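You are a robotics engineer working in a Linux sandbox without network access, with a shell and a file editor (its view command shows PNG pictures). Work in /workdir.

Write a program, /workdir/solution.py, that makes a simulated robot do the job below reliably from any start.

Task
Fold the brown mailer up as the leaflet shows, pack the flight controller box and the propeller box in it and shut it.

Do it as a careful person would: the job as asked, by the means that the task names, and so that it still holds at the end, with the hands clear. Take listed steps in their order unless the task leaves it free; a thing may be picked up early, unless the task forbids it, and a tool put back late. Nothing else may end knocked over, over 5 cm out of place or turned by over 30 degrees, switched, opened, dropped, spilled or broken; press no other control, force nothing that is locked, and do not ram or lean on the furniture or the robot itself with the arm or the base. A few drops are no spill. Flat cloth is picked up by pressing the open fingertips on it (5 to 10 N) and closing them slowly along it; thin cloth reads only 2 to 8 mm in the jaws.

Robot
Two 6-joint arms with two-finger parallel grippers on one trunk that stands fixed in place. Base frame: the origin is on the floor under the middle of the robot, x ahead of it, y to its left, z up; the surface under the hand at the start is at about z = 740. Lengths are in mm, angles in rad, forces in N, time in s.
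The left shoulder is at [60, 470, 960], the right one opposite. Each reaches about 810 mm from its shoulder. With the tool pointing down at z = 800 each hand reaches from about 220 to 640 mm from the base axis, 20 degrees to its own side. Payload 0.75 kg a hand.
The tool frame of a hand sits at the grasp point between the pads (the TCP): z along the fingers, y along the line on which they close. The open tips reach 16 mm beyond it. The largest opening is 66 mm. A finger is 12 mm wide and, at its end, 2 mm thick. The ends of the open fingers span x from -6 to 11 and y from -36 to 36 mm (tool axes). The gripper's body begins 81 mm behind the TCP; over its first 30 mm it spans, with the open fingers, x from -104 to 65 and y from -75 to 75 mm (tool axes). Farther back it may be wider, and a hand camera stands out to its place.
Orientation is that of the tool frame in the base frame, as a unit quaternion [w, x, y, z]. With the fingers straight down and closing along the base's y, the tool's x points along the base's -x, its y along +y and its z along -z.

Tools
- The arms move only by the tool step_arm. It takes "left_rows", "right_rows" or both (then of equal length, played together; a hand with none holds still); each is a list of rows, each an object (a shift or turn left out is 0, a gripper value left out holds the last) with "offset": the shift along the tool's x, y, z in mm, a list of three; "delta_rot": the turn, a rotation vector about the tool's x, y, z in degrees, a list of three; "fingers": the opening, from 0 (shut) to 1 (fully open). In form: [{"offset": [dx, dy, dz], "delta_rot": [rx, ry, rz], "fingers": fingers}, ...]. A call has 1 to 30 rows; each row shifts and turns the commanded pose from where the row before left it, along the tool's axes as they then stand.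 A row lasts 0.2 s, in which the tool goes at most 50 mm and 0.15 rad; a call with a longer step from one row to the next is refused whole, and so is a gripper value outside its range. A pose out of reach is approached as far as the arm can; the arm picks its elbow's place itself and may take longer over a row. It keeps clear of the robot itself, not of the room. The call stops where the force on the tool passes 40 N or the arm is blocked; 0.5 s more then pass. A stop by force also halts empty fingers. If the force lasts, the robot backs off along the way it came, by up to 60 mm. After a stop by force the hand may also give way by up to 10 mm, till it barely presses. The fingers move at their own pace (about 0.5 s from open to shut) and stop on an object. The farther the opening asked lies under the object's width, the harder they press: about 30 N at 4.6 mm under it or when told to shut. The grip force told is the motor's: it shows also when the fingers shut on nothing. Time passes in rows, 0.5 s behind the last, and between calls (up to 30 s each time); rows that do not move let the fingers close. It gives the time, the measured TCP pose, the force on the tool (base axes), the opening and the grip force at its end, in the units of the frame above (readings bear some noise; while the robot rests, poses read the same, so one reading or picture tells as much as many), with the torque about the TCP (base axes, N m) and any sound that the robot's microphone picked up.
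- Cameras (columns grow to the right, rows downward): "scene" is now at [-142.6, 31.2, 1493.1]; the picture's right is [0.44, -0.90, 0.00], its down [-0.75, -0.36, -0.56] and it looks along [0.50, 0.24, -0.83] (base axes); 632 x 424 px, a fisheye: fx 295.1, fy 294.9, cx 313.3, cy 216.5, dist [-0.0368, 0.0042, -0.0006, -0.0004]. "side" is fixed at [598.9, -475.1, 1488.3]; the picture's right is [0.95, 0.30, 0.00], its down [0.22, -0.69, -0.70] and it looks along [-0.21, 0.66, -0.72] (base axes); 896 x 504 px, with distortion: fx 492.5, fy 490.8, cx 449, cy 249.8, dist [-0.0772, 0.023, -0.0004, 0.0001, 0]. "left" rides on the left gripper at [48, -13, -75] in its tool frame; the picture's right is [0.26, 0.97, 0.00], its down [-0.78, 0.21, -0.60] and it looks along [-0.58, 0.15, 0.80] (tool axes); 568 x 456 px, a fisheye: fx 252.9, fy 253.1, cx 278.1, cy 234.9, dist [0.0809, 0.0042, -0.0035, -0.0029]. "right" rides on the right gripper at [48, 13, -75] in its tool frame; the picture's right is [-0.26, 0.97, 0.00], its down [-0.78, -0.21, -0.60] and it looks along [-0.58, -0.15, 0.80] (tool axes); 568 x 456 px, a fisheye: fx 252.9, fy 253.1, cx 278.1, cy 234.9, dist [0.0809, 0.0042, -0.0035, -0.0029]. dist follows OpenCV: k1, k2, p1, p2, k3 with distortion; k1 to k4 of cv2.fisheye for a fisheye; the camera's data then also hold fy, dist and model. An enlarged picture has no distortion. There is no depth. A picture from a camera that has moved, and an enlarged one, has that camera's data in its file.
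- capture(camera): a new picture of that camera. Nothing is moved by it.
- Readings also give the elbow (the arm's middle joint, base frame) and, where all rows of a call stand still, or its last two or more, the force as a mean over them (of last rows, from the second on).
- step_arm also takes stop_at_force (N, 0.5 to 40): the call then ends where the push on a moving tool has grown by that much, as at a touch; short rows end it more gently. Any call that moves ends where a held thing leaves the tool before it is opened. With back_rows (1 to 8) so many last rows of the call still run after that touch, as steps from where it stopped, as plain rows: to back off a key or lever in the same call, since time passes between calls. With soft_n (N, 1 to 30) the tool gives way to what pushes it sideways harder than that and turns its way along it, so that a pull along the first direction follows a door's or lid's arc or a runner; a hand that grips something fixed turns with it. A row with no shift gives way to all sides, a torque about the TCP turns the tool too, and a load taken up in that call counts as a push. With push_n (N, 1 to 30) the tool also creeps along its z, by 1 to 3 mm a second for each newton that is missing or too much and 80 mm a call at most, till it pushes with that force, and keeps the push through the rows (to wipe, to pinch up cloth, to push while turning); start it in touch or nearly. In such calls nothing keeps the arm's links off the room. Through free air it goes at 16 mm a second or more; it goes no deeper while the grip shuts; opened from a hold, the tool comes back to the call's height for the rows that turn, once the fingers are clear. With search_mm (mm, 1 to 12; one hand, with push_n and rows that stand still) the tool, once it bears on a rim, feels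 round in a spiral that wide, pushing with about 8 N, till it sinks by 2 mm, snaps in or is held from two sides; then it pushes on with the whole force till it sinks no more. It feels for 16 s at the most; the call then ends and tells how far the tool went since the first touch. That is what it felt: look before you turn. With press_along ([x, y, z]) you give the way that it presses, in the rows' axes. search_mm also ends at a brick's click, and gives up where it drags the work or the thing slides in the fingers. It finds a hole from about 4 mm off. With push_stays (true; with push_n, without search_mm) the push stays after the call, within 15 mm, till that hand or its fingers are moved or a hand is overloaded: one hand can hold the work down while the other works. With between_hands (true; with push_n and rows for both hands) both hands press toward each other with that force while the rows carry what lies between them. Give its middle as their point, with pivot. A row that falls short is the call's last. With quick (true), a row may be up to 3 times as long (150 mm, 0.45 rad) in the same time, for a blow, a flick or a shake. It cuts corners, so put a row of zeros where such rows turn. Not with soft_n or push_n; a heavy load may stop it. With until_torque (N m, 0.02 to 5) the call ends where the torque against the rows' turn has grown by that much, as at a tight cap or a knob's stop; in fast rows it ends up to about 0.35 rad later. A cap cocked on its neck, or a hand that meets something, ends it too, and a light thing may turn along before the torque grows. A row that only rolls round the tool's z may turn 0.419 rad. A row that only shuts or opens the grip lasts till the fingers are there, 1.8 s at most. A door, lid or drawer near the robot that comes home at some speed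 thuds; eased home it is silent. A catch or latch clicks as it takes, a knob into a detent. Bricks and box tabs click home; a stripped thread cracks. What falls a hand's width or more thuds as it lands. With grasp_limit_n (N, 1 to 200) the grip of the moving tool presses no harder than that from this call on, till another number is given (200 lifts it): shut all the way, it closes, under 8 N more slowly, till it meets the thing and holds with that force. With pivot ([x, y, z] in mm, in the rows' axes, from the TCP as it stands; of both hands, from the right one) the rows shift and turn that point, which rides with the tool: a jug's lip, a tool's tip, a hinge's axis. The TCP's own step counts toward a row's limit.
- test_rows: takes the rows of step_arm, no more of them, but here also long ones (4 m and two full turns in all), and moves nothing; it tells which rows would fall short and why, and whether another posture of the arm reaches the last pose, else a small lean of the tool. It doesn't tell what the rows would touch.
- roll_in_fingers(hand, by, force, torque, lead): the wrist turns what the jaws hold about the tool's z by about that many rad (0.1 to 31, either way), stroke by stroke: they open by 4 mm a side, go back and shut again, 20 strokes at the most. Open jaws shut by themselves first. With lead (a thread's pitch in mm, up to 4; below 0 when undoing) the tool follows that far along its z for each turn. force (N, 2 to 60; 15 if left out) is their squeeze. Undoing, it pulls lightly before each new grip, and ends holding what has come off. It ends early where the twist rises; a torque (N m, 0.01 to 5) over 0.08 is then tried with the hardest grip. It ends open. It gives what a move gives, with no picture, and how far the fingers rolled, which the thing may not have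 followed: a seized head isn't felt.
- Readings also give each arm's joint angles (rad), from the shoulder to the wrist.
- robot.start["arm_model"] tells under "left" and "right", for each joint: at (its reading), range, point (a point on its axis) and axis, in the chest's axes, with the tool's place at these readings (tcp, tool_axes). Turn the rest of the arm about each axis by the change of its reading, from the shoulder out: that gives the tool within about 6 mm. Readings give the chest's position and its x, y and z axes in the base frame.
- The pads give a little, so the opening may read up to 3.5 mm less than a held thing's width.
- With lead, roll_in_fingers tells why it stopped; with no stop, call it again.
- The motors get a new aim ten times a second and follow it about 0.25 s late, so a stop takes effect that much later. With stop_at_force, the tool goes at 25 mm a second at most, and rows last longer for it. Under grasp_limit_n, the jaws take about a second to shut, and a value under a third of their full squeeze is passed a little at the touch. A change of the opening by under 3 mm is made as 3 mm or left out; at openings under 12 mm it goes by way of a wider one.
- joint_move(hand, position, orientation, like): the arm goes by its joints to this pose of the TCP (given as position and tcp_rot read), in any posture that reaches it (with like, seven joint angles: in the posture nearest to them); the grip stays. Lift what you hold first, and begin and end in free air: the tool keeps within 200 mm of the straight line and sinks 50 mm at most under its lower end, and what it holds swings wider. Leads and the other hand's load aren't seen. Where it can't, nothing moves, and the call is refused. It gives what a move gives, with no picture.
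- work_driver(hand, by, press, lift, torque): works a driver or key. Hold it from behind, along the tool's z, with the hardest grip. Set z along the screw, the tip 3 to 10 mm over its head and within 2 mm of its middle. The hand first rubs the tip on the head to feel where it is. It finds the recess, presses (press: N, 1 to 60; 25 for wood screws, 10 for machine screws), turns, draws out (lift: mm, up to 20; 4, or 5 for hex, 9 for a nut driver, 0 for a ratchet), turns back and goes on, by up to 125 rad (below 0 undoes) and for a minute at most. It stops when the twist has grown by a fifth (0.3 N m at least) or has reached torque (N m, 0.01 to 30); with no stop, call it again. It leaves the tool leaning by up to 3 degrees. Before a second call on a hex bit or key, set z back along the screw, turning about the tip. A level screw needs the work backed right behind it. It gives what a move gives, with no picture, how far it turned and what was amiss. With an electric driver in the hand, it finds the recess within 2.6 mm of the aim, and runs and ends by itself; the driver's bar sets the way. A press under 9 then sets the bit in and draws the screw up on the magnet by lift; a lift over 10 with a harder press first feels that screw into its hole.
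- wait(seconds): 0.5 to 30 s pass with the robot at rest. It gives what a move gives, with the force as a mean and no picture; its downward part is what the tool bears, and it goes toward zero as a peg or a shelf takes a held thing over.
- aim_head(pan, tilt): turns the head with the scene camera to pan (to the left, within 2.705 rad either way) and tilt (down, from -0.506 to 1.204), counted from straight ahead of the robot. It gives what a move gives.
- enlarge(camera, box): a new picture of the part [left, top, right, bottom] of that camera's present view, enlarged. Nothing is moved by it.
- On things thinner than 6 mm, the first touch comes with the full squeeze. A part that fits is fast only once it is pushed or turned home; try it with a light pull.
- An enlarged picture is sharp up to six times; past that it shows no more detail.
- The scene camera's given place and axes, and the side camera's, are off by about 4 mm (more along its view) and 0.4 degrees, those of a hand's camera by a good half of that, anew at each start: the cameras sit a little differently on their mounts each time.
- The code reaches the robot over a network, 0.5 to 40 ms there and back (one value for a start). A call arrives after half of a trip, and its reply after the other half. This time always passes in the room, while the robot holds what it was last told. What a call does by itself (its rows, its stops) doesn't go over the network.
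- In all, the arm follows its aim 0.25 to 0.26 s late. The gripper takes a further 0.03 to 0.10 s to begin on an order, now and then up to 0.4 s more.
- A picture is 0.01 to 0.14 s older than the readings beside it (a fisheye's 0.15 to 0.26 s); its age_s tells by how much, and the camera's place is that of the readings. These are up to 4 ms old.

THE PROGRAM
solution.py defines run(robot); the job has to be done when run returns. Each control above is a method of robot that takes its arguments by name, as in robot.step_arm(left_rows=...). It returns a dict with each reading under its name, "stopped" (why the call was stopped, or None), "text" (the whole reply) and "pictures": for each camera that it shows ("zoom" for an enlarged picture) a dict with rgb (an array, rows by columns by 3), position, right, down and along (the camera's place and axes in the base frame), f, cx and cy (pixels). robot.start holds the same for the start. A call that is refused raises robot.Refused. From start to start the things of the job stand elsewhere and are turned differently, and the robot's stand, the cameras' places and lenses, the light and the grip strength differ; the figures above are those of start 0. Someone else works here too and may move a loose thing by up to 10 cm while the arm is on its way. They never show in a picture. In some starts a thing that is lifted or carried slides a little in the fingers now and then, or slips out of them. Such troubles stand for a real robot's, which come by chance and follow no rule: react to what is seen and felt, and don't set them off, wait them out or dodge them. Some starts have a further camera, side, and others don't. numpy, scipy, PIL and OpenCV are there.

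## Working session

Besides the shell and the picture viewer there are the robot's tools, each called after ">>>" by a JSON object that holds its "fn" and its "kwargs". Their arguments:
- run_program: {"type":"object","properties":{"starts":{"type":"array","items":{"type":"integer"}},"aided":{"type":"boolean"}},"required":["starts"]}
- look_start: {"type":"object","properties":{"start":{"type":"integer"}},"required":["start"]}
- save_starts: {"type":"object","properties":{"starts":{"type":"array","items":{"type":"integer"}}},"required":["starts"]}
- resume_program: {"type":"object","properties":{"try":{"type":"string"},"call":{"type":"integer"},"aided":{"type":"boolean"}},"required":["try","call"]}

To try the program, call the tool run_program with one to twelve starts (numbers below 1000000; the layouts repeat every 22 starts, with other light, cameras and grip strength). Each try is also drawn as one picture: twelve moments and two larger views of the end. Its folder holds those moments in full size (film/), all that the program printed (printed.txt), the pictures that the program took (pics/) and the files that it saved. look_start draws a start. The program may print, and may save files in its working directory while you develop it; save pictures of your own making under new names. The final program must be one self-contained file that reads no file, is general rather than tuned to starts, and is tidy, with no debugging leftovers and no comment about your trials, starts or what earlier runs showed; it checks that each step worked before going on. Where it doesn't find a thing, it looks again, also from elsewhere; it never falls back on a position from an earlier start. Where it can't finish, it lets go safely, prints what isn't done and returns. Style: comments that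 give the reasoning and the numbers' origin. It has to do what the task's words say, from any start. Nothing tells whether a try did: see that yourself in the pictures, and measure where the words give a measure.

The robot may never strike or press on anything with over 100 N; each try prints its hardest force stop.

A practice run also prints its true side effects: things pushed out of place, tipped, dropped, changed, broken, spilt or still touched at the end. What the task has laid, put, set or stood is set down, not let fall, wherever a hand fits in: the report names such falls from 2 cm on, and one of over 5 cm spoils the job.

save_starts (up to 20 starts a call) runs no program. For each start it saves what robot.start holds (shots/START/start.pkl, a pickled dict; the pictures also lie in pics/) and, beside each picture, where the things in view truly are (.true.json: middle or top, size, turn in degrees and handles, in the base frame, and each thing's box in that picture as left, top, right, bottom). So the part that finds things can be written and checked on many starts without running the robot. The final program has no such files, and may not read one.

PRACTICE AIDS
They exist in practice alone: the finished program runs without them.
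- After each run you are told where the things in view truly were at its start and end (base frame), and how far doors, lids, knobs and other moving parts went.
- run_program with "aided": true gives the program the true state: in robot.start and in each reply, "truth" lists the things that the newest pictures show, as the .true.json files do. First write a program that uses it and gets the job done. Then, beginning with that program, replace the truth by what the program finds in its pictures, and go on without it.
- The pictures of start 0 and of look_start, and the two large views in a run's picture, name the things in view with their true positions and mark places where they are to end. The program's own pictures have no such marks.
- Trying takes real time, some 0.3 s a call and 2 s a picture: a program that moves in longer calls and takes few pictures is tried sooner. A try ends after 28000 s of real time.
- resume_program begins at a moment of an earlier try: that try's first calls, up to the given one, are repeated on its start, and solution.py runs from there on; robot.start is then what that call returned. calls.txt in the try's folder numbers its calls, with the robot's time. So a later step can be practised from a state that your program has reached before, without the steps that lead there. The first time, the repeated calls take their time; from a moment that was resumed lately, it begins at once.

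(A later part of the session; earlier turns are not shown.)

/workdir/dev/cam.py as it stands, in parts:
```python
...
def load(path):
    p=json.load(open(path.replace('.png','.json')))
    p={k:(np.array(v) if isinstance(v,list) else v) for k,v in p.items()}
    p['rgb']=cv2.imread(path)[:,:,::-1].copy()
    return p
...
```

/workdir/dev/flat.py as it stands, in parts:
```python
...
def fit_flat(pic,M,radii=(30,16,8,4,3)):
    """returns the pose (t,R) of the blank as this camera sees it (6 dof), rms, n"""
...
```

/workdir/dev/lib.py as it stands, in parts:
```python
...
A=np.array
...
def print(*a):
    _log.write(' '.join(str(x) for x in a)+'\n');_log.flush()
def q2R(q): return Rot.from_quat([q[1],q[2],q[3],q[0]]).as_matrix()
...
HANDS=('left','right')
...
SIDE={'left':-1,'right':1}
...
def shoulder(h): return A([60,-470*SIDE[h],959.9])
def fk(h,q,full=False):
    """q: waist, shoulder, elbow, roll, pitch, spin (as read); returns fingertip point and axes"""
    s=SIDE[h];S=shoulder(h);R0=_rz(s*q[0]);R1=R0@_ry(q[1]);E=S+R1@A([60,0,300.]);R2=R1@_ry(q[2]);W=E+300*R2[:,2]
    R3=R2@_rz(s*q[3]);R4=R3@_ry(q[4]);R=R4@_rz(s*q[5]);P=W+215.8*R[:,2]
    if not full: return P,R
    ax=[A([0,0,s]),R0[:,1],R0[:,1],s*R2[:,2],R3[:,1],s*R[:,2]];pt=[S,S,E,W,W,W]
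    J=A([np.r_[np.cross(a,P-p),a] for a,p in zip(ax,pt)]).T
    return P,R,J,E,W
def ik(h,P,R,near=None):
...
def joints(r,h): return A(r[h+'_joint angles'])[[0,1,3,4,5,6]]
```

>>> {"fn": "run_program", "kwargs": {"starts": [6,10,21,7], "aided": true}}

```text
start 6: the program ran to its end; ended at 145 s after 123 calls; force stops 0; side effects: none; picture: runs/022_start6/film.png
truly, at the start (base frame, mm): brown mailer middle [368.0, 106.0, 741.0], turned -114.0 degrees; flight controller box middle [422.0, -150.0, 749.0], turned 59.0 degrees; brown mailer inside top [371.0, 104.0, 743.0], turned -114.0 degrees; propeller box middle [417.0, 437.0, 749.0], turned -55.0 degrees; brown mailer right wall top middle [303.0, -41.0, 742.0], turned to -0.0 degrees (shut 90.0, open 0.0); brown mailer right outer wall middle [317.0, -9.0, 742.0], turned to -0.0 degrees (shut 90.0, open 0.0); brown mailer right inner wall middle [289.0, -72.0, 742.0], turned to -0.0 degrees (shut 90.0, open 0.0); brown mailer right front ear middle [242.0, 35.0, 742.0], turned to -0.0 degrees (shut 90.0, open 0.0); brown mailer right back ear middle [400.0, -35.0, 741.0], turned to 0.0 degrees (shut 90.0, open 0.0); brown mailer front wall middle [287.0, 141.0, 742.0], turned to 0.0 degrees (shut 90.0, open 0.0); brown mailer back wall middle [448.0, 70.0, 741.0], turned to 0.0 degrees (shut 90.0, open 0.0); brown mailer right lid wing middle [485.0, -61.0, 742.0], turned to 0.0 degrees (shut 90.0, open 0.0); small blue pack middle [248.0, -243.0, 749.0], turned -88.0 degrees; small white pack middle [328.0, -243.0, 749.0], turned -86.0 degrees; brown mailer lid middle [527.0, 35.0, 742.0], turned to 0.0 degrees (shut 90.0, open 0.0); brown mailer left front ear middle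 [335.0, 246.0, 742.0], turned to -0.0 degrees (shut 90.0, open 0.0)
truly, at the end (base frame, mm): brown mailer middle [368.0, 106.0, 741.0], turned -114.0 degrees; flight controller box middle [422.0, -150.0, 749.0], turned 59.0 degrees; brown mailer inside top [371.0, 104.0, 743.0], turned -114.0 degrees; propeller box middle [417.0, 437.0, 749.0], turned -55.0 degrees; small red pack middle [328.0, -347.0, 749.0], turned -93.0 degrees; small blue pack middle [328.0, -295.0, 749.0], turned -92.0 degrees; small white pack middle [248.0, -347.0, 749.0], turned -94.0 degrees; small red pack middle [248.0, -295.0, 749.0], turned -87.0 degrees; small white pack middle [328.0, -243.0, 749.0], turned -86.0 degrees; small blue pack middle [248.0, -243.0, 749.0], turned -88.0 degrees; pack caddy middle [451.0, -295.0, 745.0], turned -90.0 degrees; brown mailer left inner wall middle [446.0, 283.0, 741.0], turned to -0.0 degrees (shut 90.0, open 0.0); brown mailer left front ear middle [335.0, 246.0, 742.0], turned to -0.0 degrees (shut 90.0, open 0.0); brown mailer left wall top middle [432.0, 252.0, 741.0], turned to -0.0 degrees (shut 90.0, open 0.0); brown mailer left outer wall middle [418.0, 220.0, 741.0], turned to -0.0 degrees (shut 90.0, open 0.0); brown mailer right inner wall middle [289.0, -72.0, 742.0], turned to -0.0 degrees (shut 90.0, open 0.0)
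truly, parts that move: brown mailer right wall top turns from 90 (shut) to 0 (open) degrees: -0 at the start, -0 to -0 on the way, -0 at the end; brown mailer right outer wall turns from 90 (shut) to 0 (open) degrees: -0 at the start, -0 to -0 on the way, -0 at the end; brown mailer right inner wall turns from 90 (shut) to 0 (open) degrees: -0 at the start, -0 to -0 on the way, -0 at the end; brown mailer right front ear turns from 90 (shut) to 0 (open) degrees: -0 at the start, -0 to -0 on the way, -0 at the end; brown mailer right back ear turns from 90 (shut) to 0 (open) degrees: 0 at the start, 0 to 0 on the way, 0 at the end; brown mailer front wall turns from 90 (shut) to 0 (open) degrees: 0 at the start, 0 to 0 on the way, 0 at the end; brown mailer back wall turns from 90 (shut) to 0 (open) degrees: 0 at the start, 0 to 0 on the way, 0 at the end; brown mailer right lid wing turns from 90 (shut) to 0 (open) degrees: 0 at the start, 0 to 0 on the way, 0 at the end

start 10: the program ran to its end; ended at 165 s after 123 calls; force stops 0; side effects: none; picture: runs/022_start10/film.png
truly, at the start (base frame, mm): brown mailer middle [332.0, 104.0, 741.0], turned -94.0 degrees; flight controller box middle [411.0, -163.0, 749.0], turned 106.0 degrees; brown mailer inside top [336.0, 103.0, 743.0], turned -94.0 degrees; propeller box middle [289.0, 433.0, 749.0], turned -72.0 degrees; brown mailer right outer wall middle [323.0, -21.0, 741.0], turned to -0.0 degrees (shut 90.0, open 0.0); brown mailer right front ear middle [237.0, -4.0, 741.0], turned to -0.0 degrees (shut 90.0, open 0.0); brown mailer right wall top middle [320.0, -56.0, 741.0], turned to 0.0 degrees (shut 90.0, open 0.0); brown mailer right inner wall middle [318.0, -90.0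, 741.0], turned to 0.0 degrees (shut 90.0, open 0.0); brown mailer front wall middle [245.0, 110.0, 741.0], turned to -0.0 degrees (shut 90.0, open 0.0); brown mailer right back ear middle [410.0, -17.0, 741.0], turned to 0.0 degrees (shut 90.0, open 0.0); brown mailer back wall middle [420.0, 97.0, 741.0], turned to -0.0 degrees (shut 90.0, open 0.0); brown mailer right lid wing middle [499.0, -14.0, 741.0], turned to 0.0 degrees (shut 90.0, open 0.0); brown mailer left front ear middle [254.0, 225.0, 741.0], turned to -0.0 degrees (shut 90.0, open 0.0); small blue pack middle [298.0, -243.0, 749.0], turned -88.0 degrees; brown mailer left outer wall middle [341.0, 228.0, 741.0], turned to -0.0 degrees (shut 90.0, open 0.0); brown mailer lid middle [506.0, 91.0, 741.0], turned to -0.0 degrees (shut 90.0, open 0.0)
truly, at the end (base frame, mm): brown mailer middle [332.0, 104.0, 741.0], turned -94.0 degrees; flight controller box middle [411.0, -163.0, 749.0], turned 106.0 degrees; brown mailer inside top [336.0, 103.0, 743.0], turned -94.0 degrees; propeller box middle [289.0, 433.0, 749.0], turned -72.0 degrees; small white pack middle [298.0, -347.0, 749.0], turned -94.0 degrees; small red pack middle [298.0, -295.0, 749.0], turned -87.0 degrees; small red pack middle [378.0, -347.0, 749.0], turned -93.0 degrees; small blue pack middle [298.0, -243.0, 749.0], turned -88.0 degrees; small blue pack middle [378.0, -295.0, 749.0], turned -92.0 degrees; small white pack middle [378.0, -243.0, 749.0], turned -86.0 degrees; brown mailer left inner wall middle [346.0, 297.0, 741.0], turned to 0.0 degrees (shut 90.0, open 0.0); brown mailer left wall top middle [344.0, 263.0, 741.0], turned to 0.0 degrees (shut 90.0, open 0.0); pack caddy middle [501.0, -295.0, 745.0],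 turned -90.0 degrees; brown mailer left outer wall middle [341.0, 228.0, 741.0], turned to -0.0 degrees (shut 90.0, open 0.0); brown mailer left front ear middle [254.0, 225.0, 741.0], turned to -0.0 degrees (shut 90.0, open 0.0); brown mailer right inner wall middle [318.0, -90.0, 741.0], turned to 0.0 degrees (shut 90.0, open 0.0)
truly, parts that move: brown mailer right outer wall turns from 90 (shut) to 0 (open) degrees: -0 at the start, -0 to -0 on the way, -0 at the end; brown mailer right front ear turns from 90 (shut) to 0 (open) degrees: -0 at the start, -0 to -0 on the way, -0 at the end; brown mailer right wall top turns from 90 (shut) to 0 (open) degrees: 0 at the start, 0 to 0 on the way, 0 at the end; brown mailer right inner wall turns from 90 (shut) to 0 (open) degrees: 0 at the start, 0 to 0 on the way, 0 at the end; brown mailer front wall turns from 90 (shut) to 0 (open) degrees: -0 at the start, -0 to -0 on the way, -0 at the end; brown mailer right back ear turns from 90 (shut) to 0 (open) degrees: 0 at the start, 0 to 0 on the way, 0 at the end; brown mailer back wall turns from 90 (shut) to 0 (open) degrees: -0 at the start, -0 to -0 on the way, -0 at the end; brown mailer right lid wing turns from 90 (shut) to 0 (open) degrees: 0 at the start, 0 to 0 on the way, 0 at the end

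start 21: the program ran to its end; ended at 129 s after 99 calls; force stops 0; side effects: none; picture: runs/022_start21/film.png
truly, at the start (base frame, mm): brown mailer middle [344.0, 130.0, 741.0], turned -83.0 degrees; flight controller box middle [377.0, -171.0, 749.0], turned -123.0 degrees; brown mailer inside top [348.0, 130.0, 743.0], turned -83.0 degrees; propeller box middle [488.0, 363.0, 749.0], turned 87.0 degrees; brown mailer right inner wall middle [367.0, -63.0, 741.0], turned to 0.0 degrees (shut 90.0, open 0.0); brown mailer right wall top middle [363.0, -29.0, 741.0], turned to 0.0 degrees (shut 90.0, open 0.0); brown mailer right outer wall middle [359.0, 6.0, 741.0], turned to -0.0 degrees (shut 90.0, open 0.0); brown mailer right front ear middle [272.0, 5.0, 741.0], turned to -0.0 degrees (shut 90.0, open 0.0); brown mailer left back ear middle [417.0, 254.0, 741.0], turned to 0.0 degrees (shut 90.0, open 0.0); brown mailer left lid wing middle [505.0, 255.0, 741.0], turned to 0.0 degrees (shut 90.0, open 0.0); brown mailer right back ear middle [444.0, 26.0, 741.0], turned to 0.0 degrees (shut 90.0, open 0.0); brown mailer left inner wall middle [321.0, 322.0, 741.0], turned to 0.0 degrees (shut 90.0, open 0.0); brown mailer left wall top middle [325.0, 288.0, 741.0], turned to 0.0 degrees (shut 90.0, open 0.0); brown mailer left outer wall middle [329.0, 254.0, 741.0], turned to -0.0 degrees (shut 90.0, open 0.0); small white pack middle [328.0, -243.0, 749.0], turned -86.0 degrees; small blue pack middle [248.0, -243.0, 749.0], turned -88.0 degrees
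truly, at the end (base frame, mm): brown mailer middle [344.0, 130.0, 741.0], turned -83.0 degrees; flight controller box middle [377.0, -171.0, 749.0], turned -123.0 degrees; brown mailer inside top [348.0, 130.0, 743.0], turned -83.0 degrees; propeller box middle [488.0, 363.0, 749.0], turned 87.0 degrees; small red pack middle [328.0, -347.0, 749.0], turned -93.0 degrees; small blue pack middle [328.0, -295.0, 749.0], turned -92.0 degrees; small white pack middle [248.0, -347.0, 749.0], turned -94.0 degrees; small red pack middle [248.0, -295.0, 749.0], turned -87.0 degrees; small white pack middle [328.0, -243.0, 749.0], turned -86.0 degrees; small blue pack middle [248.0, -243.0, 749.0], turned -88.0 degrees; brown mailer left inner wall middle [321.0, 322.0, 741.0], turned to 0.0 degrees (shut 90.0, open 0.0); pack caddy middle [451.0, -295.0, 745.0], turned -90.0 degrees; brown mailer left wall top middle [325.0, 288.0, 741.0], turned to 0.0 degrees (shut 90.0, open 0.0); brown mailer left outer wall middle [329.0, 254.0, 741.0], turned to -0.0 degrees (shut 90.0, open 0.0); brown mailer left back ear middle [417.0, 254.0, 741.0], turned to 0.0 degrees (shut 90.0, open 0.0); brown mailer left front ear middle [245.0, 234.0, 741.0], turned to -0.0 degrees (shut 90.0, open 0.0)
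truly, parts that move: brown mailer right inner wall turns from 90 (shut) to 0 (open) degrees: 0 at the start, 0 to 0 on the way, 0 at the end; brown mailer right wall top turns from 90 (shut) to 0 (open) degrees: 0 at the start, 0 to 0 on the way, 0 at the end; brown mailer right outer wall turns from 90 (shut) to 0 (open) degrees: -0 at the start, -0 to -0 on the way, -0 at the end; brown mailer right front ear turns from 90 (shut) to 0 (open) degrees: -0 at the start, -0 to -0 on the way, -0 at the end; brown mailer left back ear turns from 90 (shut) to 0 (open) degrees: 0 at the start, 0 to 0 on the way, 0 at the end; brown mailer left lid wing turns from 90 (shut) to 0 (open) degrees: 0 at the start, 0 to 0 on the way, 0 at the end; brown mailer right back ear turns from 90 (shut) to 0 (open) degrees: 0 at the start, 0 to 0 on the way, 0 at the end; brown mailer left inner wall turns from 90 (shut) to 0 (open) degrees: 0 at the start, 0 to 0 on the way, 0 at the end

start 7: the program ran to its end; ended at 164 s after 123 calls; force stops 0; side effects: none; picture: runs/022_start7/film.png
truly, at the start (base frame, mm): brown mailer middle [339.0, 153.0, 741.0], turned -92.0 degrees; flight controller box middle [507.0, -133.0, 749.0], turned 0.0 degrees; brown mailer inside top [343.0, 153.0, 743.0], turned -92.0 degrees; propeller box middle [360.0, 479.0, 749.0], turned 1.0 degrees; brown mailer right wall top middle [333.0, -7.0, 741.0], turned to 0.0 degrees (shut 90.0, open 0.0); brown mailer right inner wall middle [331.0, -41.0, 741.0], turned to 0.0 degrees (shut 90.0, open 0.0); brown mailer right outer wall middle [334.0, 28.0, 741.0], turned to -0.0 degrees (shut 90.0, open 0.0); brown mailer left inner wall middle [347.0, 347.0, 741.0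], turned to 0.0 degrees (shut 90.0, open 0.0); brown mailer right back ear middle [421.0, 35.0, 741.0], turned to 0.0 degrees (shut 90.0, open 0.0); brown mailer left wall top middle [346.0, 313.0, 741.0], turned to 0.0 degrees (shut 90.0, open 0.0); brown mailer right front ear middle [248.0, 42.0, 741.0], turned to -0.0 degrees (shut 90.0, open 0.0); brown mailer left outer wall middle [344.0, 278.0, 741.0], turned to -0.0 degrees (shut 90.0, open 0.0); brown mailer left back ear middle [431.0, 264.0, 741.0], turned to 0.0 degrees (shut 90.0, open 0.0); brown mailer right lid wing middle [510.0, 41.0, 741.0], turned to 0.0 degrees (shut 90.0, open 0.0); brown mailer left front ear middle [257.0, 272.0, 741.0], turned to -0.0 degrees (shut 90.0, open 0.0); brown mailer back wall middle [427.0, 150.0, 741.0], turned to -0.0 degrees (shut 90.0, open 0.0)
truly, at the end (base frame, mm): brown mailer middle [339.0, 153.0, 741.0], turned -92.0 degrees; flight controller box middle [507.0, -133.0, 749.0], turned 0.0 degrees; brown mailer inside top [343.0, 153.0, 743.0], turned -92.0 degrees; propeller box middle [360.0, 479.0, 749.0], turned 1.0 degrees; small white pack middle [298.0, -347.0, 749.0], turned -94.0 degrees; small red pack middle [298.0, -295.0, 749.0], turned -87.0 degrees; small blue pack middle [298.0, -243.0, 749.0], turned -88.0 degrees; small red pack middle [378.0, -347.0, 749.0], turned -93.0 degrees; small blue pack middle [378.0, -295.0, 749.0], turned -92.0 degrees; small white pack middle [378.0, -243.0, 749.0], turned -86.0 degrees; brown mailer left inner wall middle [347.0, 347.0, 741.0], turned to 0.0 degrees (shut 90.0, open 0.0); brown mailer left wall top middle [346.0, 313.0, 741.0], turned to 0.0 degrees (shut 90.0, open 0.0); brown mailer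 left outer wall middle [344.0, 278.0, 741.0], turned to -0.0 degrees (shut 90.0, open 0.0); brown mailer left front ear middle [257.0, 272.0, 741.0], turned to -0.0 degrees (shut 90.0, open 0.0); pack caddy middle [501.0, -295.0, 745.0], turned -90.0 degrees; brown mailer left back ear middle [431.0, 264.0, 741.0], turned to 0.0 degrees (shut 90.0, open 0.0)
truly, parts that move: brown mailer right wall top turns from 90 (shut) to 0 (open) degrees: 0 at the start, 0 to 0 on the way, 0 at the end; brown mailer right inner wall turns from 90 (shut) to 0 (open) degrees: 0 at the start, 0 to 0 on the way, 0 at the end; brown mailer right outer wall turns from 90 (shut) to 0 (open) degrees: -0 at the start, -0 to -0 on the way, -0 at the end; brown mailer left inner wall turns from 90 (shut) to 0 (open) degrees: 0 at the start, 0 to 0 on the way, 0 at the end; brown mailer right back ear turns from 90 (shut) to 0 (open) degrees: 0 at the start, 0 to 0 on the way, 0 at the end; brown mailer left wall top turns from 90 (shut) to 0 (open) degrees: 0 at the start, 0 to 0 on the way, 0 at the end; brown mailer right front ear turns from 90 (shut) to 0 (open) degrees: -0 at the start, -0 to -0 on the way, -0 at the end; brown mailer left outer wall turns from 90 (shut) to 0 (open) degrees: -0 at the start, -0 to -0 on the way, -0 at the end
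```

```bash
cd /workdir && cat > dev/id5.py <<'EOF'
import sys,os;os.chdir('/tmp');sys.path.insert(0,'/workdir/dev')
exec(open('/workdir/dev/lib.py').read());exec(open('/workdir/dev/flat.py').read())
from builtins import print
out=[]
for n in (6,7,10,21):
  D=pickle.load(open(f'/workdir/runs/022_start{n}/data.pkl','rb'));M=D['M']
  for d in D['data']:
    pic=d['pic'];h=d['h']
    res=fit_flat(pic,M)
    if res is None: print('none');continue
    (t,R),e,k=res;Q=M[1]@R.T
    Rm=q2R(d['r'][h+'_tcp_rot']);Pm=A(d['r'][h+'_position'])+16*Rm[:,2]
    Pt=Q@(Pm-t)+M[0]
    out.append(dict(run=n,h=h,q=joints(d['r'],h),Pm=Pm,Rm=Rm,Pt=Pt,Q=Q,n=k,e=e,play=d['play'],cmd=d['cmd'],want=d['want'],F=d['r'][h+'_contact_force'],M=M))
    if n==6: print(n,h[0],Pt-Pm,np.degrees(Rot.from_matrix(Q).as_rotvec()),round(e,2),k,'track',Pm-d['want'][0],'fk',fk(h,out[-1]['q'])[0]-Pm)
pickle.dump(out,open('/workdir/dev/cal.pkl','wb'))
EOF
time python3 dev/id5.py
```

```text
6 l [-3.9 -5.1  0.1] [ 1.6 -3.9 -6. ] 0.11 84 track [ 0.3  0.4 -2.7] fk [-0.1 -0.2 -0.3]
6 l [-4.3 -7.7  0.7] [ 1.4 -2.2 -6.7] 0.1 128 track [1.9 3.2 0.9] fk [ 0.4 -0.2 -0.3]
6 l [-3.7 -5.   1. ] [ 2.  -3.9 -5.8] 0.14 101 track [ 2.   1.6 -1.3] fk [ 0.4 -0.8  0.5]
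6 l [-3.3 -4.8  1. ] [ 1.8 -3.8 -5.9] 0.11 99 track [ 1.1  1.6 -1.8] fk [ 0.2 -0.5 -0.3]
6 l [-9.  -7.6  0.6] [ 1.2 -2.9 -6.8] 0.13 97 track [ 0.2  1.2 -3.4] fk [ 0.2 -0.1 -0.3]
6 l [-11.4 -11.5  -3.6] [ 3.2 -0.4 -6.5] 0.08 109 track [ 1.7  5.2 -4.6] fk [ 0.4 -0.8 -0.2]
6 l [-3.5 -2.  -3.2] [ 0.5 -3.6 -4.4] 0.16 134 track [ 2.4  2.  -4.4] fk [ 0.2 -0.  -0.1]
6 l [-4.  -2.  -3.3] [ 0.4 -3.6 -4.3] 0.18 133 track [ 2.2  1.5 -4.3] fk [ 0.1 -0.2 -0.7]
6 l [-1.7  1.2 -6.3] [ 2.1 -4.5 -4.7] 0.15 143 track [-0.4  2.3 -2.2] fk [ 0.1 -0.3 -0.4]
6 l [-5.1 -7.7 -0.2] [ 1.7 -3.7 -5.8] 0.15 144 track [ 1.6  3.2 -2.4] fk [ 0.3  0.3 -0.5]
6 l [-10.3 -16.8   0.8] [ 2.2 -1.9 -6.5] 0.11 89 track [ 1.9  2.  -4.1] fk [ 0.4 -0.3 -0.1]
6 l [-10.3 -17.1   0.6] [ 2.3 -1.9 -6.5] 0.11 91 track [ 2.9  3.3 -5.7] fk [ 0.1 -0.1 -0.1]
6 l [-2.4 -1.4 -1.8] [-0.1 -3.  -5.4] 0.08 129 track [ 3.6  3.2 -4. ] fk [ 0.1 -0.1 -0.4]
6 l [-5.5 -2.3 -3. ] [ 2.2 -4.2 -5.4] 0.09 83 track [3.1 3.2 0.2] fk [ 0.4 -0.3 -0.3]
6 l [-6.2 -3.2 -0.8] [ 1.  -4.5 -5.8] 0.16 114 track [ 2.8  3.3 -0.8] fk [ 0.8 -0.7 -0. ]
6 l [-6.3 -3.3 -1. ] [ 1.1 -4.5 -5.8] 0.13 111 track [ 2.1  4.1 -2.6] fk [ 0.  -0.  -0.6]
6 l [ -7.8 -10.7  -0.1] [ 2.9 -0.1 -6.8] 0.16 140 track [ 1.8  3.5 -1.9] fk [ 0.3 -0.3  0.1]
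6 l [-2.6 -7.2  1.3] [ 1.5 -1.5 -6.3] 0.09 110 track [ 1.8  2.9 -3.1] fk [ 0.2 -0.5 -0.4]
6 l [-3.   0.4 -3.8] [-0.1 -3.9 -5.3] 0.11 118 track [ 2.2  2.9 -2.6] fk [ 0.5 -0.   0.2]
6 l [-2.7  0.6 -3.5] [ 0.  -3.9 -5.3] 0.13 122 track [ 1.5  2.4 -2.9] fk [ 0.2  0.1 -0.6]
6 r [ 0.2 -1.8 10.6] [ 2.6  2.8 -4.4] 0.08 96 track [0.6 0.3 0.2] fk [0.4 0.1 0.1]
6 r [-3.9 -2.1  6. ] [ 3.3  2.8 -4.1] 0.08 102 track [-0.9  1.5  1.4] fk [-0.3 -0.1 -0.8]
6 r [ 1.5  0.8 11.5] [ 2.5  3.3 -4.7] 0.1 163 track [-1.4  0.1 -1.2] fk [ 0.3  0.4 -0.5]
6 r [ 1.7  0.9 11.4] [ 2.5  3.3 -4.8] 0.13 161 track [-0.  -0.7 -0.3] fk [-0.  -0.1 -0.9]
6 r [-6.3 -1.7  0.4] [ 3.7  1.6 -4.3] 0.12 166 track [-0.3 -0.5 -1.5] fk [-0.1  0.4 -0.1]
6 r [-1.2  1.9  8.6] [ 3.   3.  -4.9] 0.16 153 track [ 0.2 -0.7 -0.4] fk [-0.3  0.4 -0.5]
6 r [ 5.5 -2.5 10.2] [ 3.2  3.8 -4.6] 0.15 180 track [ 1.9 -0.1  0.8] fk [-0.2  0.3 -0.2]
6 r [ 5.4 -2.3 10.2] [ 3.2  3.9 -4.5] 0.14 179 track [-1.2  0.   1. ] fk [-0.   0.3 -0.7]
6 r [ 9.9 -1.5 10.6] [ 2.3  3.2 -5.3] 0.12 134 track [ 0.8 -1.1 -1.1] fk [0.2 1.  0.4]
6 r [10.3  1.2  9.4] [ 1.5  2.4 -5.6] 0.16 67 track [-1.6  1.2  1.9] fk [ 0.   0.7 -0.4]
6 r [ 5.3 -1.4  8.8] [ 3.   3.6 -5. ] 0.16 122 track [0.5 1.8 1.5] fk [ 0.4  0.2 -0.6]
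6 r [ 5.3 -1.2  8.8] [ 2.9  3.6 -5. ] 0.13 125 track [-1.3  0.4  1.5] fk [ 0.5  0.2 -0.4]
6 r [ 2.1  3.  10.4] [ 2.5  3.4 -4.8] 0.11 120 track [0.1 0.2 0.6] fk [ 0.6  0.3 -0.1]
6 r [-0.8  2.8 10.7] [ 2.   2.1 -4.3] 0.11 152 track [ 0.2  2.5 -0. ] fk [ 0.1  0.4 -0.2]
6 r [-0.4  3.8  9.9] [ 2.4  3.3 -4.6] 0.13 165 track [1.  0.9 1.2] fk [ 0.1  0.3 -0.2]
6 r [-0.2  3.8  9.9] [ 2.4  3.2 -4.7] 0.15 156 track [-1.5 -0.2  0.1] fk [-0.1  0.4 -0.9]
6 r [ 2.   0.6 10.7] [ 3.   3.3 -4.1] 0.14 152 track [-0.2  0.6 -0.5] fk [-0.2  0.2 -0.8]
6 r [ 0.7  6.5 10.7] [ 1.5  2.8 -4.4] 0.14 88 track [-1.5 -0.3 -0.7] fk [ 0.6 -0.1 -1. ]
6 r [3.8 2.6 9. ] [ 2.6  3.  -5.1] 0.17 95 track [ 1.1 -0.4 -0.1] fk [ 0.1  0.1 -0.3]
6 r [4.  2.9 9.1] [ 2.5  3.1 -5. ] 0.12 92 track [ 1.  -0.3  1.2] fk [ 0.3  0.7 -0.2]
real	0m15.904s
user	0m15.417s
sys	0m0.548s
```

```bash
cd /workdir && cat > dev/id6.py <<'EOF'
import sys,os;os.chdir('/tmp');sys.path.insert(0,'/workdir/dev')
exec(open('/workdir/dev/lib.py').read())
from scipy.optimize import least_squares
from builtins import print
cal=pickle.load(open('/workdir/dev/cal.pkl','rb'))
def grav(h,q):
    P,R,J,E,W=fk(h,q,True);S=shoulder(h);g=A([0,0,-1.])
    ms=[(0.8,(S+E)/2),(0.7,(E+W)/2),(0.9,W+90*R[:,2]-15*R[:,0])]
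    tau=np.zeros(6);pts=[S,S,E,W,W,W]
    for j in range(6):
        for k,(m,p) in enumerate(ms):
            if j<=1 or (j==2 and k>=1) or k==2: tau[j]+=J[3:,j]@np.cross(p-pts[j],g)*m*9.81/1000
    return tau
def fit(cs,h,use):
    taus=[grav(h,c['q']) for c in cs]
    sig=np.r_[[.05]*6,[2]*3,[.005]*3,[.5,.5,.006],[.02*use[0]+1e-9]*6,[.02*use[1]+1e-9]*6,[.02*use[2]+1e-9]*6,[3*use[3]+1e-9]*3,[.01*use[3]+1e-9]*3]
    def f(x):
        x=x*sig;r=[]
        for c,tau in zip(cs,taus):
            q=c['q'];P0,R0=fk(h,q)
            P,R=fk(h,q+x[:6]+x[15:21]*tau+x[21:27]*np.tanh(tau/.03)+x[27:33]*c['play'])
            Qb=Rot.from_rotvec(x[36:39]).as_matrix();P=Qb@(P-shoulder(h))+shoulder(h)+x[33:36];R=Qb@R
            Qc=Rot.from_rotvec(x[9:12]).as_matrix();cam=A([48,13*SIDE[h],-91.])
            P=P+R@(x[6:9]+cam-Qc@cam);R=R@Qc
            Z=Rot.from_rotvec([0,0,x[14]]).as_matrix();P=Z@(P-c['M'][0])+c['M'][0]+[x[12],x[13],0];R=Z@R
            r+=[(P-P0-(c['Pt']-c['Pm']))/.5,Rot.from_matrix(R@R0.T@c['Q'].T).as_rotvec()/.002]
        return np.r_[np.concatenate(r),x/sig]
    s=least_squares(f,np.zeros(len(sig)));res=s.fun[:-len(sig)].reshape(-1,6)*[.5,.5,.5,.115,.115,.115]
    return s.x*sig,res
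for n in (6,7,10,21):
  for h in HANDS:
    cs=[c for c in cal if c['run']==n and c['h']==h and c['n']>60]
    for use in ((0,0,0,0),(1,1,1,0)):
        x,res=fit(cs,h,use)
        print(n,h[0],use,len(cs),'res',np.array2string(np.sqrt((res**2).mean(0)),precision=2),'off',1000*x[:6],'cam',x[6:9],1000*x[9:12])
        if use[0]: print('      flex',1000*x[15:21],'bl',1000*x[21:27],'play',1000*x[27:33])
EOF
time python3 dev/id6.py
```

```text
6 l (0, 0, 0, 0) 20 res [0.33 0.64 0.31 0.07 0.09 0.1 ] off [ 24.3   0.8   1.9 -44.9 -31.  -68.1] cam [ 4.3 -2.6  0.1] [-7.3 -0.5  1.1]
6 l (1, 1, 1, 0) 20 res [0.32 0.56 0.26 0.09 0.07 0.08] off [ 24.3  -2.    5.4 -45.4 -31.3 -68.1] cam [ 4.3 -2.7  0.1] [-7.1 -0.8  1.1]
      flex [ 0.   0.4 -1.  -0.2 -5.2  5. ] bl [-0.  -0.3  0.9 -0.3  1.2 -1.5] play [ 0.  -0.3 -0.3  0.   0.5  0.1]
6 r (0, 0, 0, 0) 20 res [0.53 0.54 0.34 0.13 0.08 0.08] off [-14.8  -1.7  -5.   60.5 -12.4  43.5] cam [ 2.   1.4 -2.9] [3.  0.4 0.2]
6 r (1, 1, 1, 0) 20 res [0.51 0.54 0.31 0.13 0.09 0.07] off [-15.   -3.3  -4.1  61.1 -12.4  42.9] cam [ 2.   1.4 -2.7] [3.1 0.4 0.2]
      flex [-0.   0.1  0.5  0.9 -3.5  5.4] bl [-0.  -0.5 -0.7  0.5 -0.2  0.5] play [ 0.1  0.1 -0.1 -0.3  0.2 -0.2]
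7 l (0, 0, 0, 0) 20 res [0.26 0.3  0.21 0.06 0.05 0.06] off [ -0.8   4.1  -4.4  -1.7   6.8 -20.1] cam [-1.2  1.1 -1.8] [-0.9  2.9 -0. ]
7 l (1, 1, 1, 0) 20 res [0.25 0.28 0.2  0.05 0.05 0.05] off [ -0.9   6.9  -6.7  -1.5   6.4 -20. ] cam [-1.1  1.1 -2.2] [-0.8  3.  -0. ]
      flex [-0.  -0.4  0.8 -5.7 -3.6  3.2] bl [ 0.   1.1 -1.1  0.3  0.  -0.5] play [-0.3 -0.1 -0.1  0.1 -0.1  0.2]
7 r (0, 0, 0, 0) 20 res [0.29 0.31 0.28 0.11 0.07 0.1 ] off [-23.5 -10.    9.4  79.6 -10.8 -95.9] cam [-3.4  0.8  2.7] [ 2.6 -0.3 -1.5]
7 r (1, 1, 1, 0) 20 res [0.29 0.34 0.24 0.11 0.07 0.09] off [-23.3  -8.6   8.7  79.1 -10.7 -96. ] cam [-3.3  0.8  2.4] [ 2.6  0.3 -1.5]
      flex [  0.    0.   -0.1  -1.8  -7.4 -12.9] bl [ 0.  -1.4  1.4 -0.3  0.   1.2] play [-0.  -0.  -0.2 -0.1 -0.5  0.4]
10 l (0, 0, 0, 0) 20 res [0.41 0.29 0.34 0.09 0.06 0.06] off [  0.8  -6.8  11.1   4.5 -23.4 -27.2] cam [-0.2  0.9 -3.6] [-2.8  0.5  0. ]
10 l (1, 1, 1, 0) 20 res [0.42 0.24 0.23 0.09 0.05 0.05] off [  0.7 -11.9  10.6   4.8 -24.3 -27. ] cam [-0.3  0.9 -3.5] [-3.   0.6  0. ]
      flex [ 0.   0.9  0.3 -4.5  0.1 -0.9] bl [ 0.  -1.9  1.7  0.4 -0.2 -1.2] play [-0.1 -0.3 -0.1  0.2 -0.4  0.5]
10 r (0, 0, 0, 0) 20 res [0.19 0.55 0.31 0.09 0.05 0.08] off [ -7.4  -3.6   7.7  31.1 -22.8 -57.7] cam [-0.5  0.8 -1.3] [-1.4 -1.1 -0.9]
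10 r (1, 1, 1, 0) 20 res [0.19 0.52 0.27 0.09 0.06 0.06] off [ -7.4  -2.9  -4.2  31.1 -21.5 -58.8] cam [-0.5  0.8 -1.4] [-1.3 -0.9 -0.9]
      flex [ 0.  -0.2  4.2  0.5 -4.4  7.9] bl [-0.  -0.5 -0.7 -0.5 -1.9  1. ] play [ 0.   0.1 -0.2  0.  -0.5  0.1]
21 l (0, 0, 0, 0) 20 res [0.41 0.67 0.47 0.18 0.1  0.07] off [-37.9  -5.    0.4  89.3  22.2  13.8] cam [-1.2  0.4  3.1] [-1.3  2.8 -0.2]
21 l (1, 1, 1, 0) 20 res [0.33 0.68 0.39 0.15 0.07 0.06] off [-37.9  -5.1   8.6  90.   22.5  13.2] cam [-1.   0.5  2.8] [-1.9  3.  -0.2]
      flex [ -0.    0.4  -3.9  -3.2 -19.2   3.3] bl [-0.  -0.8  1.4  0.9  2.3  0.4] play [-0.5  0.  -0.4 -0.1 -0.1 -0.9]
21 r (0, 0, 0, 0) 12 res [0.45 0.42 0.52 0.14 0.07 0.09] off [ -5.7  -9.6   7.4  44.2 -26.7 -37.4] cam [ 0.5  2.5 -1. ] [ 0.1  0.4 -1.1]
21 r (1, 1, 1, 0) 12 res [0.39 0.43 0.44 0.14 0.09 0.08] off [ -5.8  -6.3   9.2  44.5 -26.1 -37.7] cam [ 0.5  2.4 -1.3] [ 0.2  0.4 -1.1]
      flex [-0.  -0.2 -1.1 -0.7  1.9 -3.8] bl [-0.  -1.   1.5  0.7 -1.1  0.7] play [-0.1 -0.2 -0.7  0.  -0.3 -0.2]
real	0m12.832s
user	0m12.954s
sys	0m0.060s
```

```bash
cd /workdir
cat > dev/id7.py <<'EOF'
import sys,os;os.chdir('/tmp');sys.path.insert(0,'/workdir/dev')
exec(open('/workdir/dev/lib.py').read())
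from scipy.optimize import least_squares
from builtins import print
cal=pickle.load(open('/workdir/dev/cal.pkl','rb'))
keys=sorted({(c['run'],c['h']) for c in cal})
def feats(h,q):
    P,R,J,E,W=fk(h,q,True);S=shoulder(h);g=A([0,0,-1.]);pts=[S,S,E,W,W,W]
    T=np.zeros((6,4))
    for k,(p,last) in enumerate([(E,1),(W,2),(W+100*R[:,2],5)]):
        for j in range(last+1): T[j,k]=J[3:,j]@np.cross(p-pts[j],g)/1000
    for j in range(6): T[j,3]=J[3:,j]@np.cross(-R[:,0]*100,g)/1000
    return T
F=[feats(c['h'],c['q']) for c in cal]
def res(x,mode):
    r=[]
    for c,T in zip(cal,F):
        i=keys.index((c['run'],c['h']));t=x[30+6*i:36+6*i];h=c['h']
        Q=Rot.from_rotvec(t[3:]/1000).as_matrix();c0=A([330,-150*SIDE[h],1050.])
        P,R=Q@(c['cmd'][0]-c0)+c0+t[:3],Q@c['cmd'][1]
        qc=ik(h,P,R,c['q']);qr=ik(h,c['Pm'],c['Rm'],c['q'])
        tau=T@A([4,8,9,1.]) 
        pred=-x[:6]*c['play']+x[6:12]+(x[12:18]*tau+x[18:24]*T[:,3]-x[24:30]*c['play']*np.abs(tau))*mode
        r.append((qr-qc)*1000-pred)
    return A(r)
for mode in (0,1):
    n=30+6*len(keys)
    s=least_squares(lambda x:np.r_[(res(x,mode)/[2,3,3,4,3,4]).ravel(),x[:30]/np.repeat([30,30 if not mode else 2,30,30,10],6),x[30:]/np.tile([3,3,4,10,10,10],len(keys))],np.zeros(n),loss='soft_l1',max_nfev=8)
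    r=res(s.x,mode);print(mode,'res',r.std(0),'\n lag',s.x[:6],'const',s.x[6:12],'grav',s.x[12:18],'cam',s.x[18:24],'loadfric',s.x[24:30]);print(s.x[30:].reshape(-1,6))
    e=A([fk(c['h'],c['q'],True)[2][:3]@k/1000 for c,k in zip(cal,r)]);print(' tip',e.std(0))
    for k in keys:
        m=A([(c['run'],c['h'])==k for c in cal]);pl=A([c['play'] for c in cal])[m];print(k,'extra lag',-(r[m]*pl).sum(0)/(pl*pl).sum(0))
EOF
time python3 dev/id7.py
```

```text
Traceback (most recent call last):
  File "/workdir/dev/id7.py", line 28, in <module>
    s=least_squares(lambda x:np.r_[(res(x,mode)/[2,3,3,4,3,4]).ravel(),x[:30]/np.repeat([30,30 if not mode else 2,30,30,10],6),x[30:]/np.tile([3,3,4,10,10,10],len(keys))],np.zeros(n),loss='soft_l1',max_nfev=8)
  File "/workdir/dev/id7.py", line 28, in <lambda>
    s=least_squares(lambda x:np.r_[(res(x,mode)/[2,3,3,4,3,4]).ravel(),x[:30]/np.repeat([30,30 if not mode else 2,30,30,10],6),x[30:]/np.tile([3,3,4,10,10,10],len(keys))],np.zeros(n),loss='soft_l1',max_nfev=8)
                                    ~~~^^^^^^^^
  File "/workdir/dev/id7.py", line 24, in res
    r.append((qr-qc)*1000-pred)
              ~~^~~
TypeError: unsupported operand type(s) for -: 'float' and 'NoneType'

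real	0m7.454s
user	0m7.535s
sys	0m0.139s
```

```bash
cd /workdir && python3 - <<'EOF'
s=open('dev/id7.py').read()
s=s.replace("qc=ik(h,P,R,c['q']);qr=ik(h,c['Pm'],c['Rm'],c['q'])","dq=np.linalg.solve(c['J'],np.r_[c['Pm']-P,Rot.from_matrix(c['Rm']@R.T).as_rotvec()])")
s=s.replace("(qr-qc)*1000","dq*1000").replace("F=[feats","cal=[c for c in cal if c['q'][2]>.55]\nfor c in cal: c['J']=fk(c['h'],c['q'],True)[2]\nF=[feats")
open('dev/id7.py','w').write(s)
EOF
time python3 dev/id7.py
```

```text
0 res [2.3 4.4 5.8 4.8 4.9 5.3] 
 lag [ 4.5 12.1  8.1  1.6  1.6  3.9] const [-1.2 12.6  7.3 -1.5  0.  -0.4] grav [-0. -0.  0. -0. -0. -0.] cam [-0. -0.  0.  0. -0.  0.] loadfric [-0. -0. -0.  0.  0.  0.]
[[  1.3  -1.3   2.8   2.7 -12.9   2.3]
 [ -0.2   1.1   4.9  12.   -3.7  -0.9]
 [  0.4  -0.3   3.8  -2.4 -12.   -0.9]
 [ -0.5   0.1   4.3  14.4  -7.8   4.8]
 [  1.4  -1.8   5.5  -5.9  -9.4   1.6]
 [ -0.4  -0.6   4.8  16.5  -1.7  -1.7]
 [  0.6  -1.2   3.1  -1.2 -15.8  -0.3]
 [ -0.8   1.4   4.7  10.5  -6.8   1.9]]
 tip [1.1 1.  1.6]
(6, 'left') extra lag [-1.8 -1.1  0.1 -0.3  0.5 -1. ]
(6, 'right') extra lag [ 0.7  0.3 -1.6 -0.5  0.4 -0.3]
(7, 'left') extra lag [ 1.  -1.4  1.   0.5  0.8  1.6]
(7, 'right') extra lag [ 0.1  2.7  1.9 -0.8 -0.8  1.1]
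(10, 'left') extra lag [-0.7 -0.4  1.7  1.6  1.  -0.1]
(10, 'right') extra lag [ 0.8  0.5 -0.6 -1.2 -0.2  2.6]
(21, 'left') extra lag [-0.9 -0.7 -0.4  1.4 -0.7 -1.3]
(21, 'right') extra lag [-1.7  0.2 -0.3 -0.4  0.8 -1.5]
1 res [2.3 3.5 5.8 4.6 4.8 5.2] 
 lag [4.5 0.3 5.4 1.  1.7 3.8] const [-0.5 -1.5 -0.4 -1.4 -0.2  0. ] grav [ 0.   1.6  1.7 -1.1  5.9  5.7] cam [ 0.  -0.1 -3.2 -9.4 -2.2  5.7] loadfric [ 0.   1.4  0.5  4.  -1.7  2.7]
[[  1.5  -1.1   2.5   3.  -12.7   3. ]
 [ -0.1   0.9   5.7  14.9  -5.7  -1.3]
 [  0.7  -0.3   3.1  -1.6 -10.7  -0.7]
 [ -0.4  -0.2   5.1  16.6  -9.5   4.3]
 [  1.7  -1.6   4.8  -5.5  -8.5   2.2]
 [ -0.2  -0.9   5.8  18.8  -4.3  -1.9]
 [  0.8  -1.    2.9  -1.  -15.9  -0.1]
 [ -0.6   1.2   5.2  12.8  -8.4   1.5]]
 tip [1.  0.9 1. ]
(6, 'left') extra lag [-1.8 -0.2 -0.1 -0.1  0.2 -1. ]
(6, 'right') extra lag [ 0.7 -0.8 -1.6 -0.3  0.6 -0.3]
(7, 'left') extra lag [1.  0.6 1.  0.5 0.5 1.7]
(7, 'right') extra lag [ 0.2  0.6  2.1 -0.8 -1.   1.1]
(10, 'left') extra lag [-0.6  0.8  2.1  1.8  1.   0.1]
(10, 'right') extra lag [ 0.7 -0.9 -1.  -1.1  0.2  2.7]
(21, 'left') extra lag [-0.9 -0.4 -0.4  1.1 -0.8 -1.3]
(21, 'right') extra lag [-1.7 -0.7 -0.5 -0.2  1.  -1.5]
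real	0m24.594s
user	0m26.109s
sys	0m0.071s
```

```bash
cd /workdir && python3 - <<'EOF'
import json,glob,pickle
S={}
for n in range(22):
    for f in glob.glob(f'shots/{n}/pics/*.true.json'):
        for x in json.load(open(f))['things']:
            if 'size' in x: S.setdefault(x['name'],set()).add((tuple(x['size']),tuple(x.get('foot_top_z',()))))
for k,v in S.items(): print(k,v)
s=pickle.load(open('shots/3/start.pkl','rb'));print(s.keys());print(s['arm_model']['left']);print({k:v for k,v in s['pictures']['scene'].items() if k!='rgb'})
for n in range(22):
    s=pickle.load(open(f'shots/{n}/start.pkl','rb'));print(n,s['left_position'],s['right_position'],s['head pan, tilt'],list(s['pictures']),s['chest position'])
EOF
head -12 runs/022_start6/calls.txt; python3 -c "
import pickle
D=pickle.load(open('/workdir/runs/022_start6/data.pkl','rb'));r=D['data'][0]['r'];print(r.keys());print(r['text'])"
```

```text
brown mailer {((186.0, 113.0, 3.0), (740.0, 743.0))}
flight controller box {((68.0, 52.0, 18.0), (740.0, 758.0))}
brown mailer inside {((142.0, 86.0), ())}
propeller box {((92.0, 40.0, 18.0), (740.0, 758.0))}
small blue pack {((20.0, 48.0, 18.0), (740.0, 758.0))}
small white pack {((20.0, 48.0, 18.0), (740.0, 758.0))}
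dict_keys(['stopped', 'text', 'time_s', 'left_position', 'left_tcp_rot', 'left_contact_force', 'left_wrist_torque', 'left_finger_gap', 'left_finger_force', 'left_joint angles', 'left_elbow', 'right_position', 'right_tcp_rot', 'right_contact_force', 'right_wrist_torque', 'right_finger_gap', 'right_finger_force', 'right_joint angles', 'right_elbow', 'chest position', 'chest axes', 'head pan, tilt', 'pictures', 'arm_model'])
{'at': [0.43494, -0.05829, 0.0, 1.79088, -0.00035, 1.42977, 0.43214], 'range': [[-3.05433, 3.05433], [-1.81514, 1.22173], [0.0, 0.0], [0.03491, 3.10669], [-3.05433, 3.05433], [-1.8326, 2.19911], [-3.05433, 3.05433]], 'point': [[60.0, 470.0, -48.0], [60.0, 470.0, 0.0], [60.0, 470.0, 0.0], [98.1, 452.3, 303.0], [277.1, 369.1, 270.7], [366.6, 327.5, 254.6], [364.6, 328.5, 149.9]], 'axis': [[0.0, 0.0, -1.0], [0.4214, 0.9069, 0.0], [0.0, 0.0, 0.0], [0.4214, 0.9069, 0.0], [-0.895, 0.4159, 0.1611], [0.4215, 0.9068, 0.0003], [0.0188, -0.009, 0.9998]], 'slides': [False, False, False, False, False, False, False], 'tcp': [362.9, 329.3, 54.9], 'tool_axes': [[-0.9998, 0.0021, 0.018], [0.0022, 1.0, 0.009], [-0.018, 0.009, -0.9998]]}
{'position': array([-123.2,  -13.5, 1513.3]), 'right': array([-0.1587, -0.9873,  0.    ]), 'down': array([-0.6543,  0.1052, -0.7489]), 'along': array([ 0.7394, -0.1189, -0.6627]), 'f': 295.1, 'cx': 313.3, 'cy': 216.5, 'fy': 294.9, 'dist': array([-0.0368,  0.0042, -0.0006, -0.0004]), 'model': 'fisheye', 'age_s': 0.229}
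0 [362.2, 261.8, 1064.5] [284.6, -43.2, 1063.8] [0.452, 0.981] ['scene', 'right', 'left', 'side'] [-0.0, 0.0, 959.9]
1 [379.1, 289.5, 972.3] [285.7, -32.7, 1050.8] [0.44, 1.201] ['scene', 'right', 'left', 'side'] [0.1, -0.0, 960.0]
2 [370.6, 369.6, 1069.7] [287.6, -9.8, 1066.1] [0.045, 0.916] ['scene', 'right', 'left', 'side'] [-0.1, 0.0, 960.0]
3 [362.8, 329.2, 1014.8] [350.6, 4.2, 961.0] [-0.159, 0.724] ['scene', 'right', 'left', 'side'] [-0.0, -0.1, 960.1]
4 [353.6, 345.0, 988.4] [287.2, -7.5, 1049.3] [0.476, 0.846] ['scene', 'right', 'left', 'side'] [-0.1, -0.0, 959.7]
5 [372.0, 450.9, 988.4] [283.3, 39.5, 940.7] [0.019, 1.201] ['scene', 'right', 'left', 'side'] [-0.3, -0.1, 960.0]
6 [423.5, 427.2, 1055.5] [286.6, -19.8, 942.3] [0.307, 1.0] ['scene', 'right', 'left', 'side'] [-0.0, 0.1, 960.0]
7 [382.0, 364.2, 981.8] [350.7, -6.5, 967.9] [0.176, 1.007] ['scene', 'right', 'left', 'side'] [0.0, 0.2, 960.1]
8 [446.4, 380.0, 999.8] [283.4, -50.9, 1039.7] [0.621, 1.063] ['scene', 'right', 'left', 'side'] [-0.0, -0.2, 960.0]
9 [326.4, 353.7, 1055.0] [287.1, -4.9, 997.3] [-0.168, 0.78] ['scene', 'right', 'left', 'side'] [0.1, 0.2, 960.2]
10 [333.0, 358.1, 1063.6] [286.5, -3.9, 942.0] [0.023, 1.162] ['scene', 'right', 'left', 'side'] [0.1, -0.2, 959.8]
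11 [400.5, 401.3, 1056.3] [286.1, 13.7, 941.3] [0.126, 1.201] ['scene', 'right', 'left', 'side'] [-0.1, -0.1, 960.1]
12 [347.8, 365.8, 1037.6] [286.9, -16.7, 1042.1] [0.424, 0.654] ['scene', 'right', 'left', 'side'] [0.0, -0.1, 960.0]
13 [414.2, 328.3, 1055.2] [287.7, 0.1, 1054.0] [0.059, 1.08] ['scene', 'right', 'left', 'side'] [0.0, -0.1, 960.0]
14 [351.8, 457.9, 972.4] [285.5, 17.3, 941.2] [-0.113, 1.115] ['scene', 'right', 'left', 'side'] [0.0, 0.0, 960.0]
15 [363.7, 448.6, 993.1] [287.8, -9.0, 1058.9] [0.716, 1.023] ['scene', 'right', 'left', 'side'] [-0.1, 0.1, 960.0]
16 [460.4, 353.7, 1021.7] [287.3, -9.5, 1041.6] [0.213, 0.621] ['scene', 'right', 'left', 'side'] [-0.1, 0.1, 959.9]
17 [438.9, 313.1, 982.6] [286.4, -14.3, 942.5] [-0.066, 0.998] ['scene', 'right', 'left', 'side'] [0.0, -0.0, 959.9]
18 [357.3, 310.3, 1075.4] [287.4, -1.8, 1045.1] [0.429, 0.703] ['scene', 'right', 'left', 'side'] [0.1, 0.0, 959.9]
19 [334.7, 291.1, 999.7] [286.4, -27.4, 1035.9] [0.649, 1.201] ['scene', 'right', 'left', 'side'] [0.1, 0.1, 959.9]
20 [348.7, 460.3, 973.5] [284.6, 27.0, 942.0] [0.239, 0.672] ['scene', 'right', 'left', 'side'] [-0.1, 0.2, 960.2]
21 [457.6, 322.6, 974.4] [344.9, -68.5, 964.9] [-0.077, 0.997] ['scene', 'right', 'left', 'side'] [0.0, 0.1, 960.0]
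1 2.8 s step_arm
2 6.1 s step_arm
3 7.2 s wait
4 7.2 s capture
5 9.1 s step_arm
6 10.2 s wait
7 10.2 s capture
8 12.2 s step_arm
9 13.3 s wait
10 13.3 s capture
11 14.2 s step_arm
12 15.3 s wait
dict_keys(['stopped', 'text', 'time_s', 'left_position', 'left_tcp_rot', 'left_contact_force', 'left_mean force', 'left_wrist_torque', 'left_finger_gap', 'left_finger_force', 'left_joint angles', 'left_elbow', 'right_position', 'right_tcp_rot', 'right_contact_force', 'right_mean force', 'right_wrist_torque', 'right_finger_gap', 'right_finger_force', 'right_joint angles', 'right_elbow', 'chest position', 'chest axes', 'head pan, tilt', 'pictures'])
time_s: 7.2
left_position: [427.7, 138.4, 856.1]
left_tcp_rot: [0.186, 0.65, 0.737, 0.027]
left_contact_force: [-3.3, 4.1, 0.4]
left_mean force: [-3.37, 3.39, 0.68]
left_wrist_torque: [-0.05, -0.03, 0.05]
left_finger_gap: 65.9
left_finger_force: 0.1
left_joint angles: [0.761, 0.412, 0.0, 1.758, -0.117, 0.604, -0.602]
left_elbow: [187.0, 350.0, 1211.0]
right_position: [294.7, -329.1, 996.9]
right_tcp_rot: [-0.001, -0.002, 1.0, 0.012]
right_contact_force: [1.9, 1.7, 0.1]
right_mean force: [2.53, 1.72, 0.36]
right_wrist_torque: [-0.03, -0.03, -0.03]
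right_finger_gap: 65.9
right_finger_force: 0.2
right_joint angles: [0.524, -0.262, 0.0, 2.065, 0.023, 1.33, 0.515]
right_elbow: [42.0, -480.1, 1265.0]
chest position: [-0.0, 0.1, 960.0]
chest axes: [[1.0, 0.0, 0.0], [0.0, 1.0, 0.0], [0.0, 0.0, 1.0]]
head pan, tilt: [0.307, 1.0]
```

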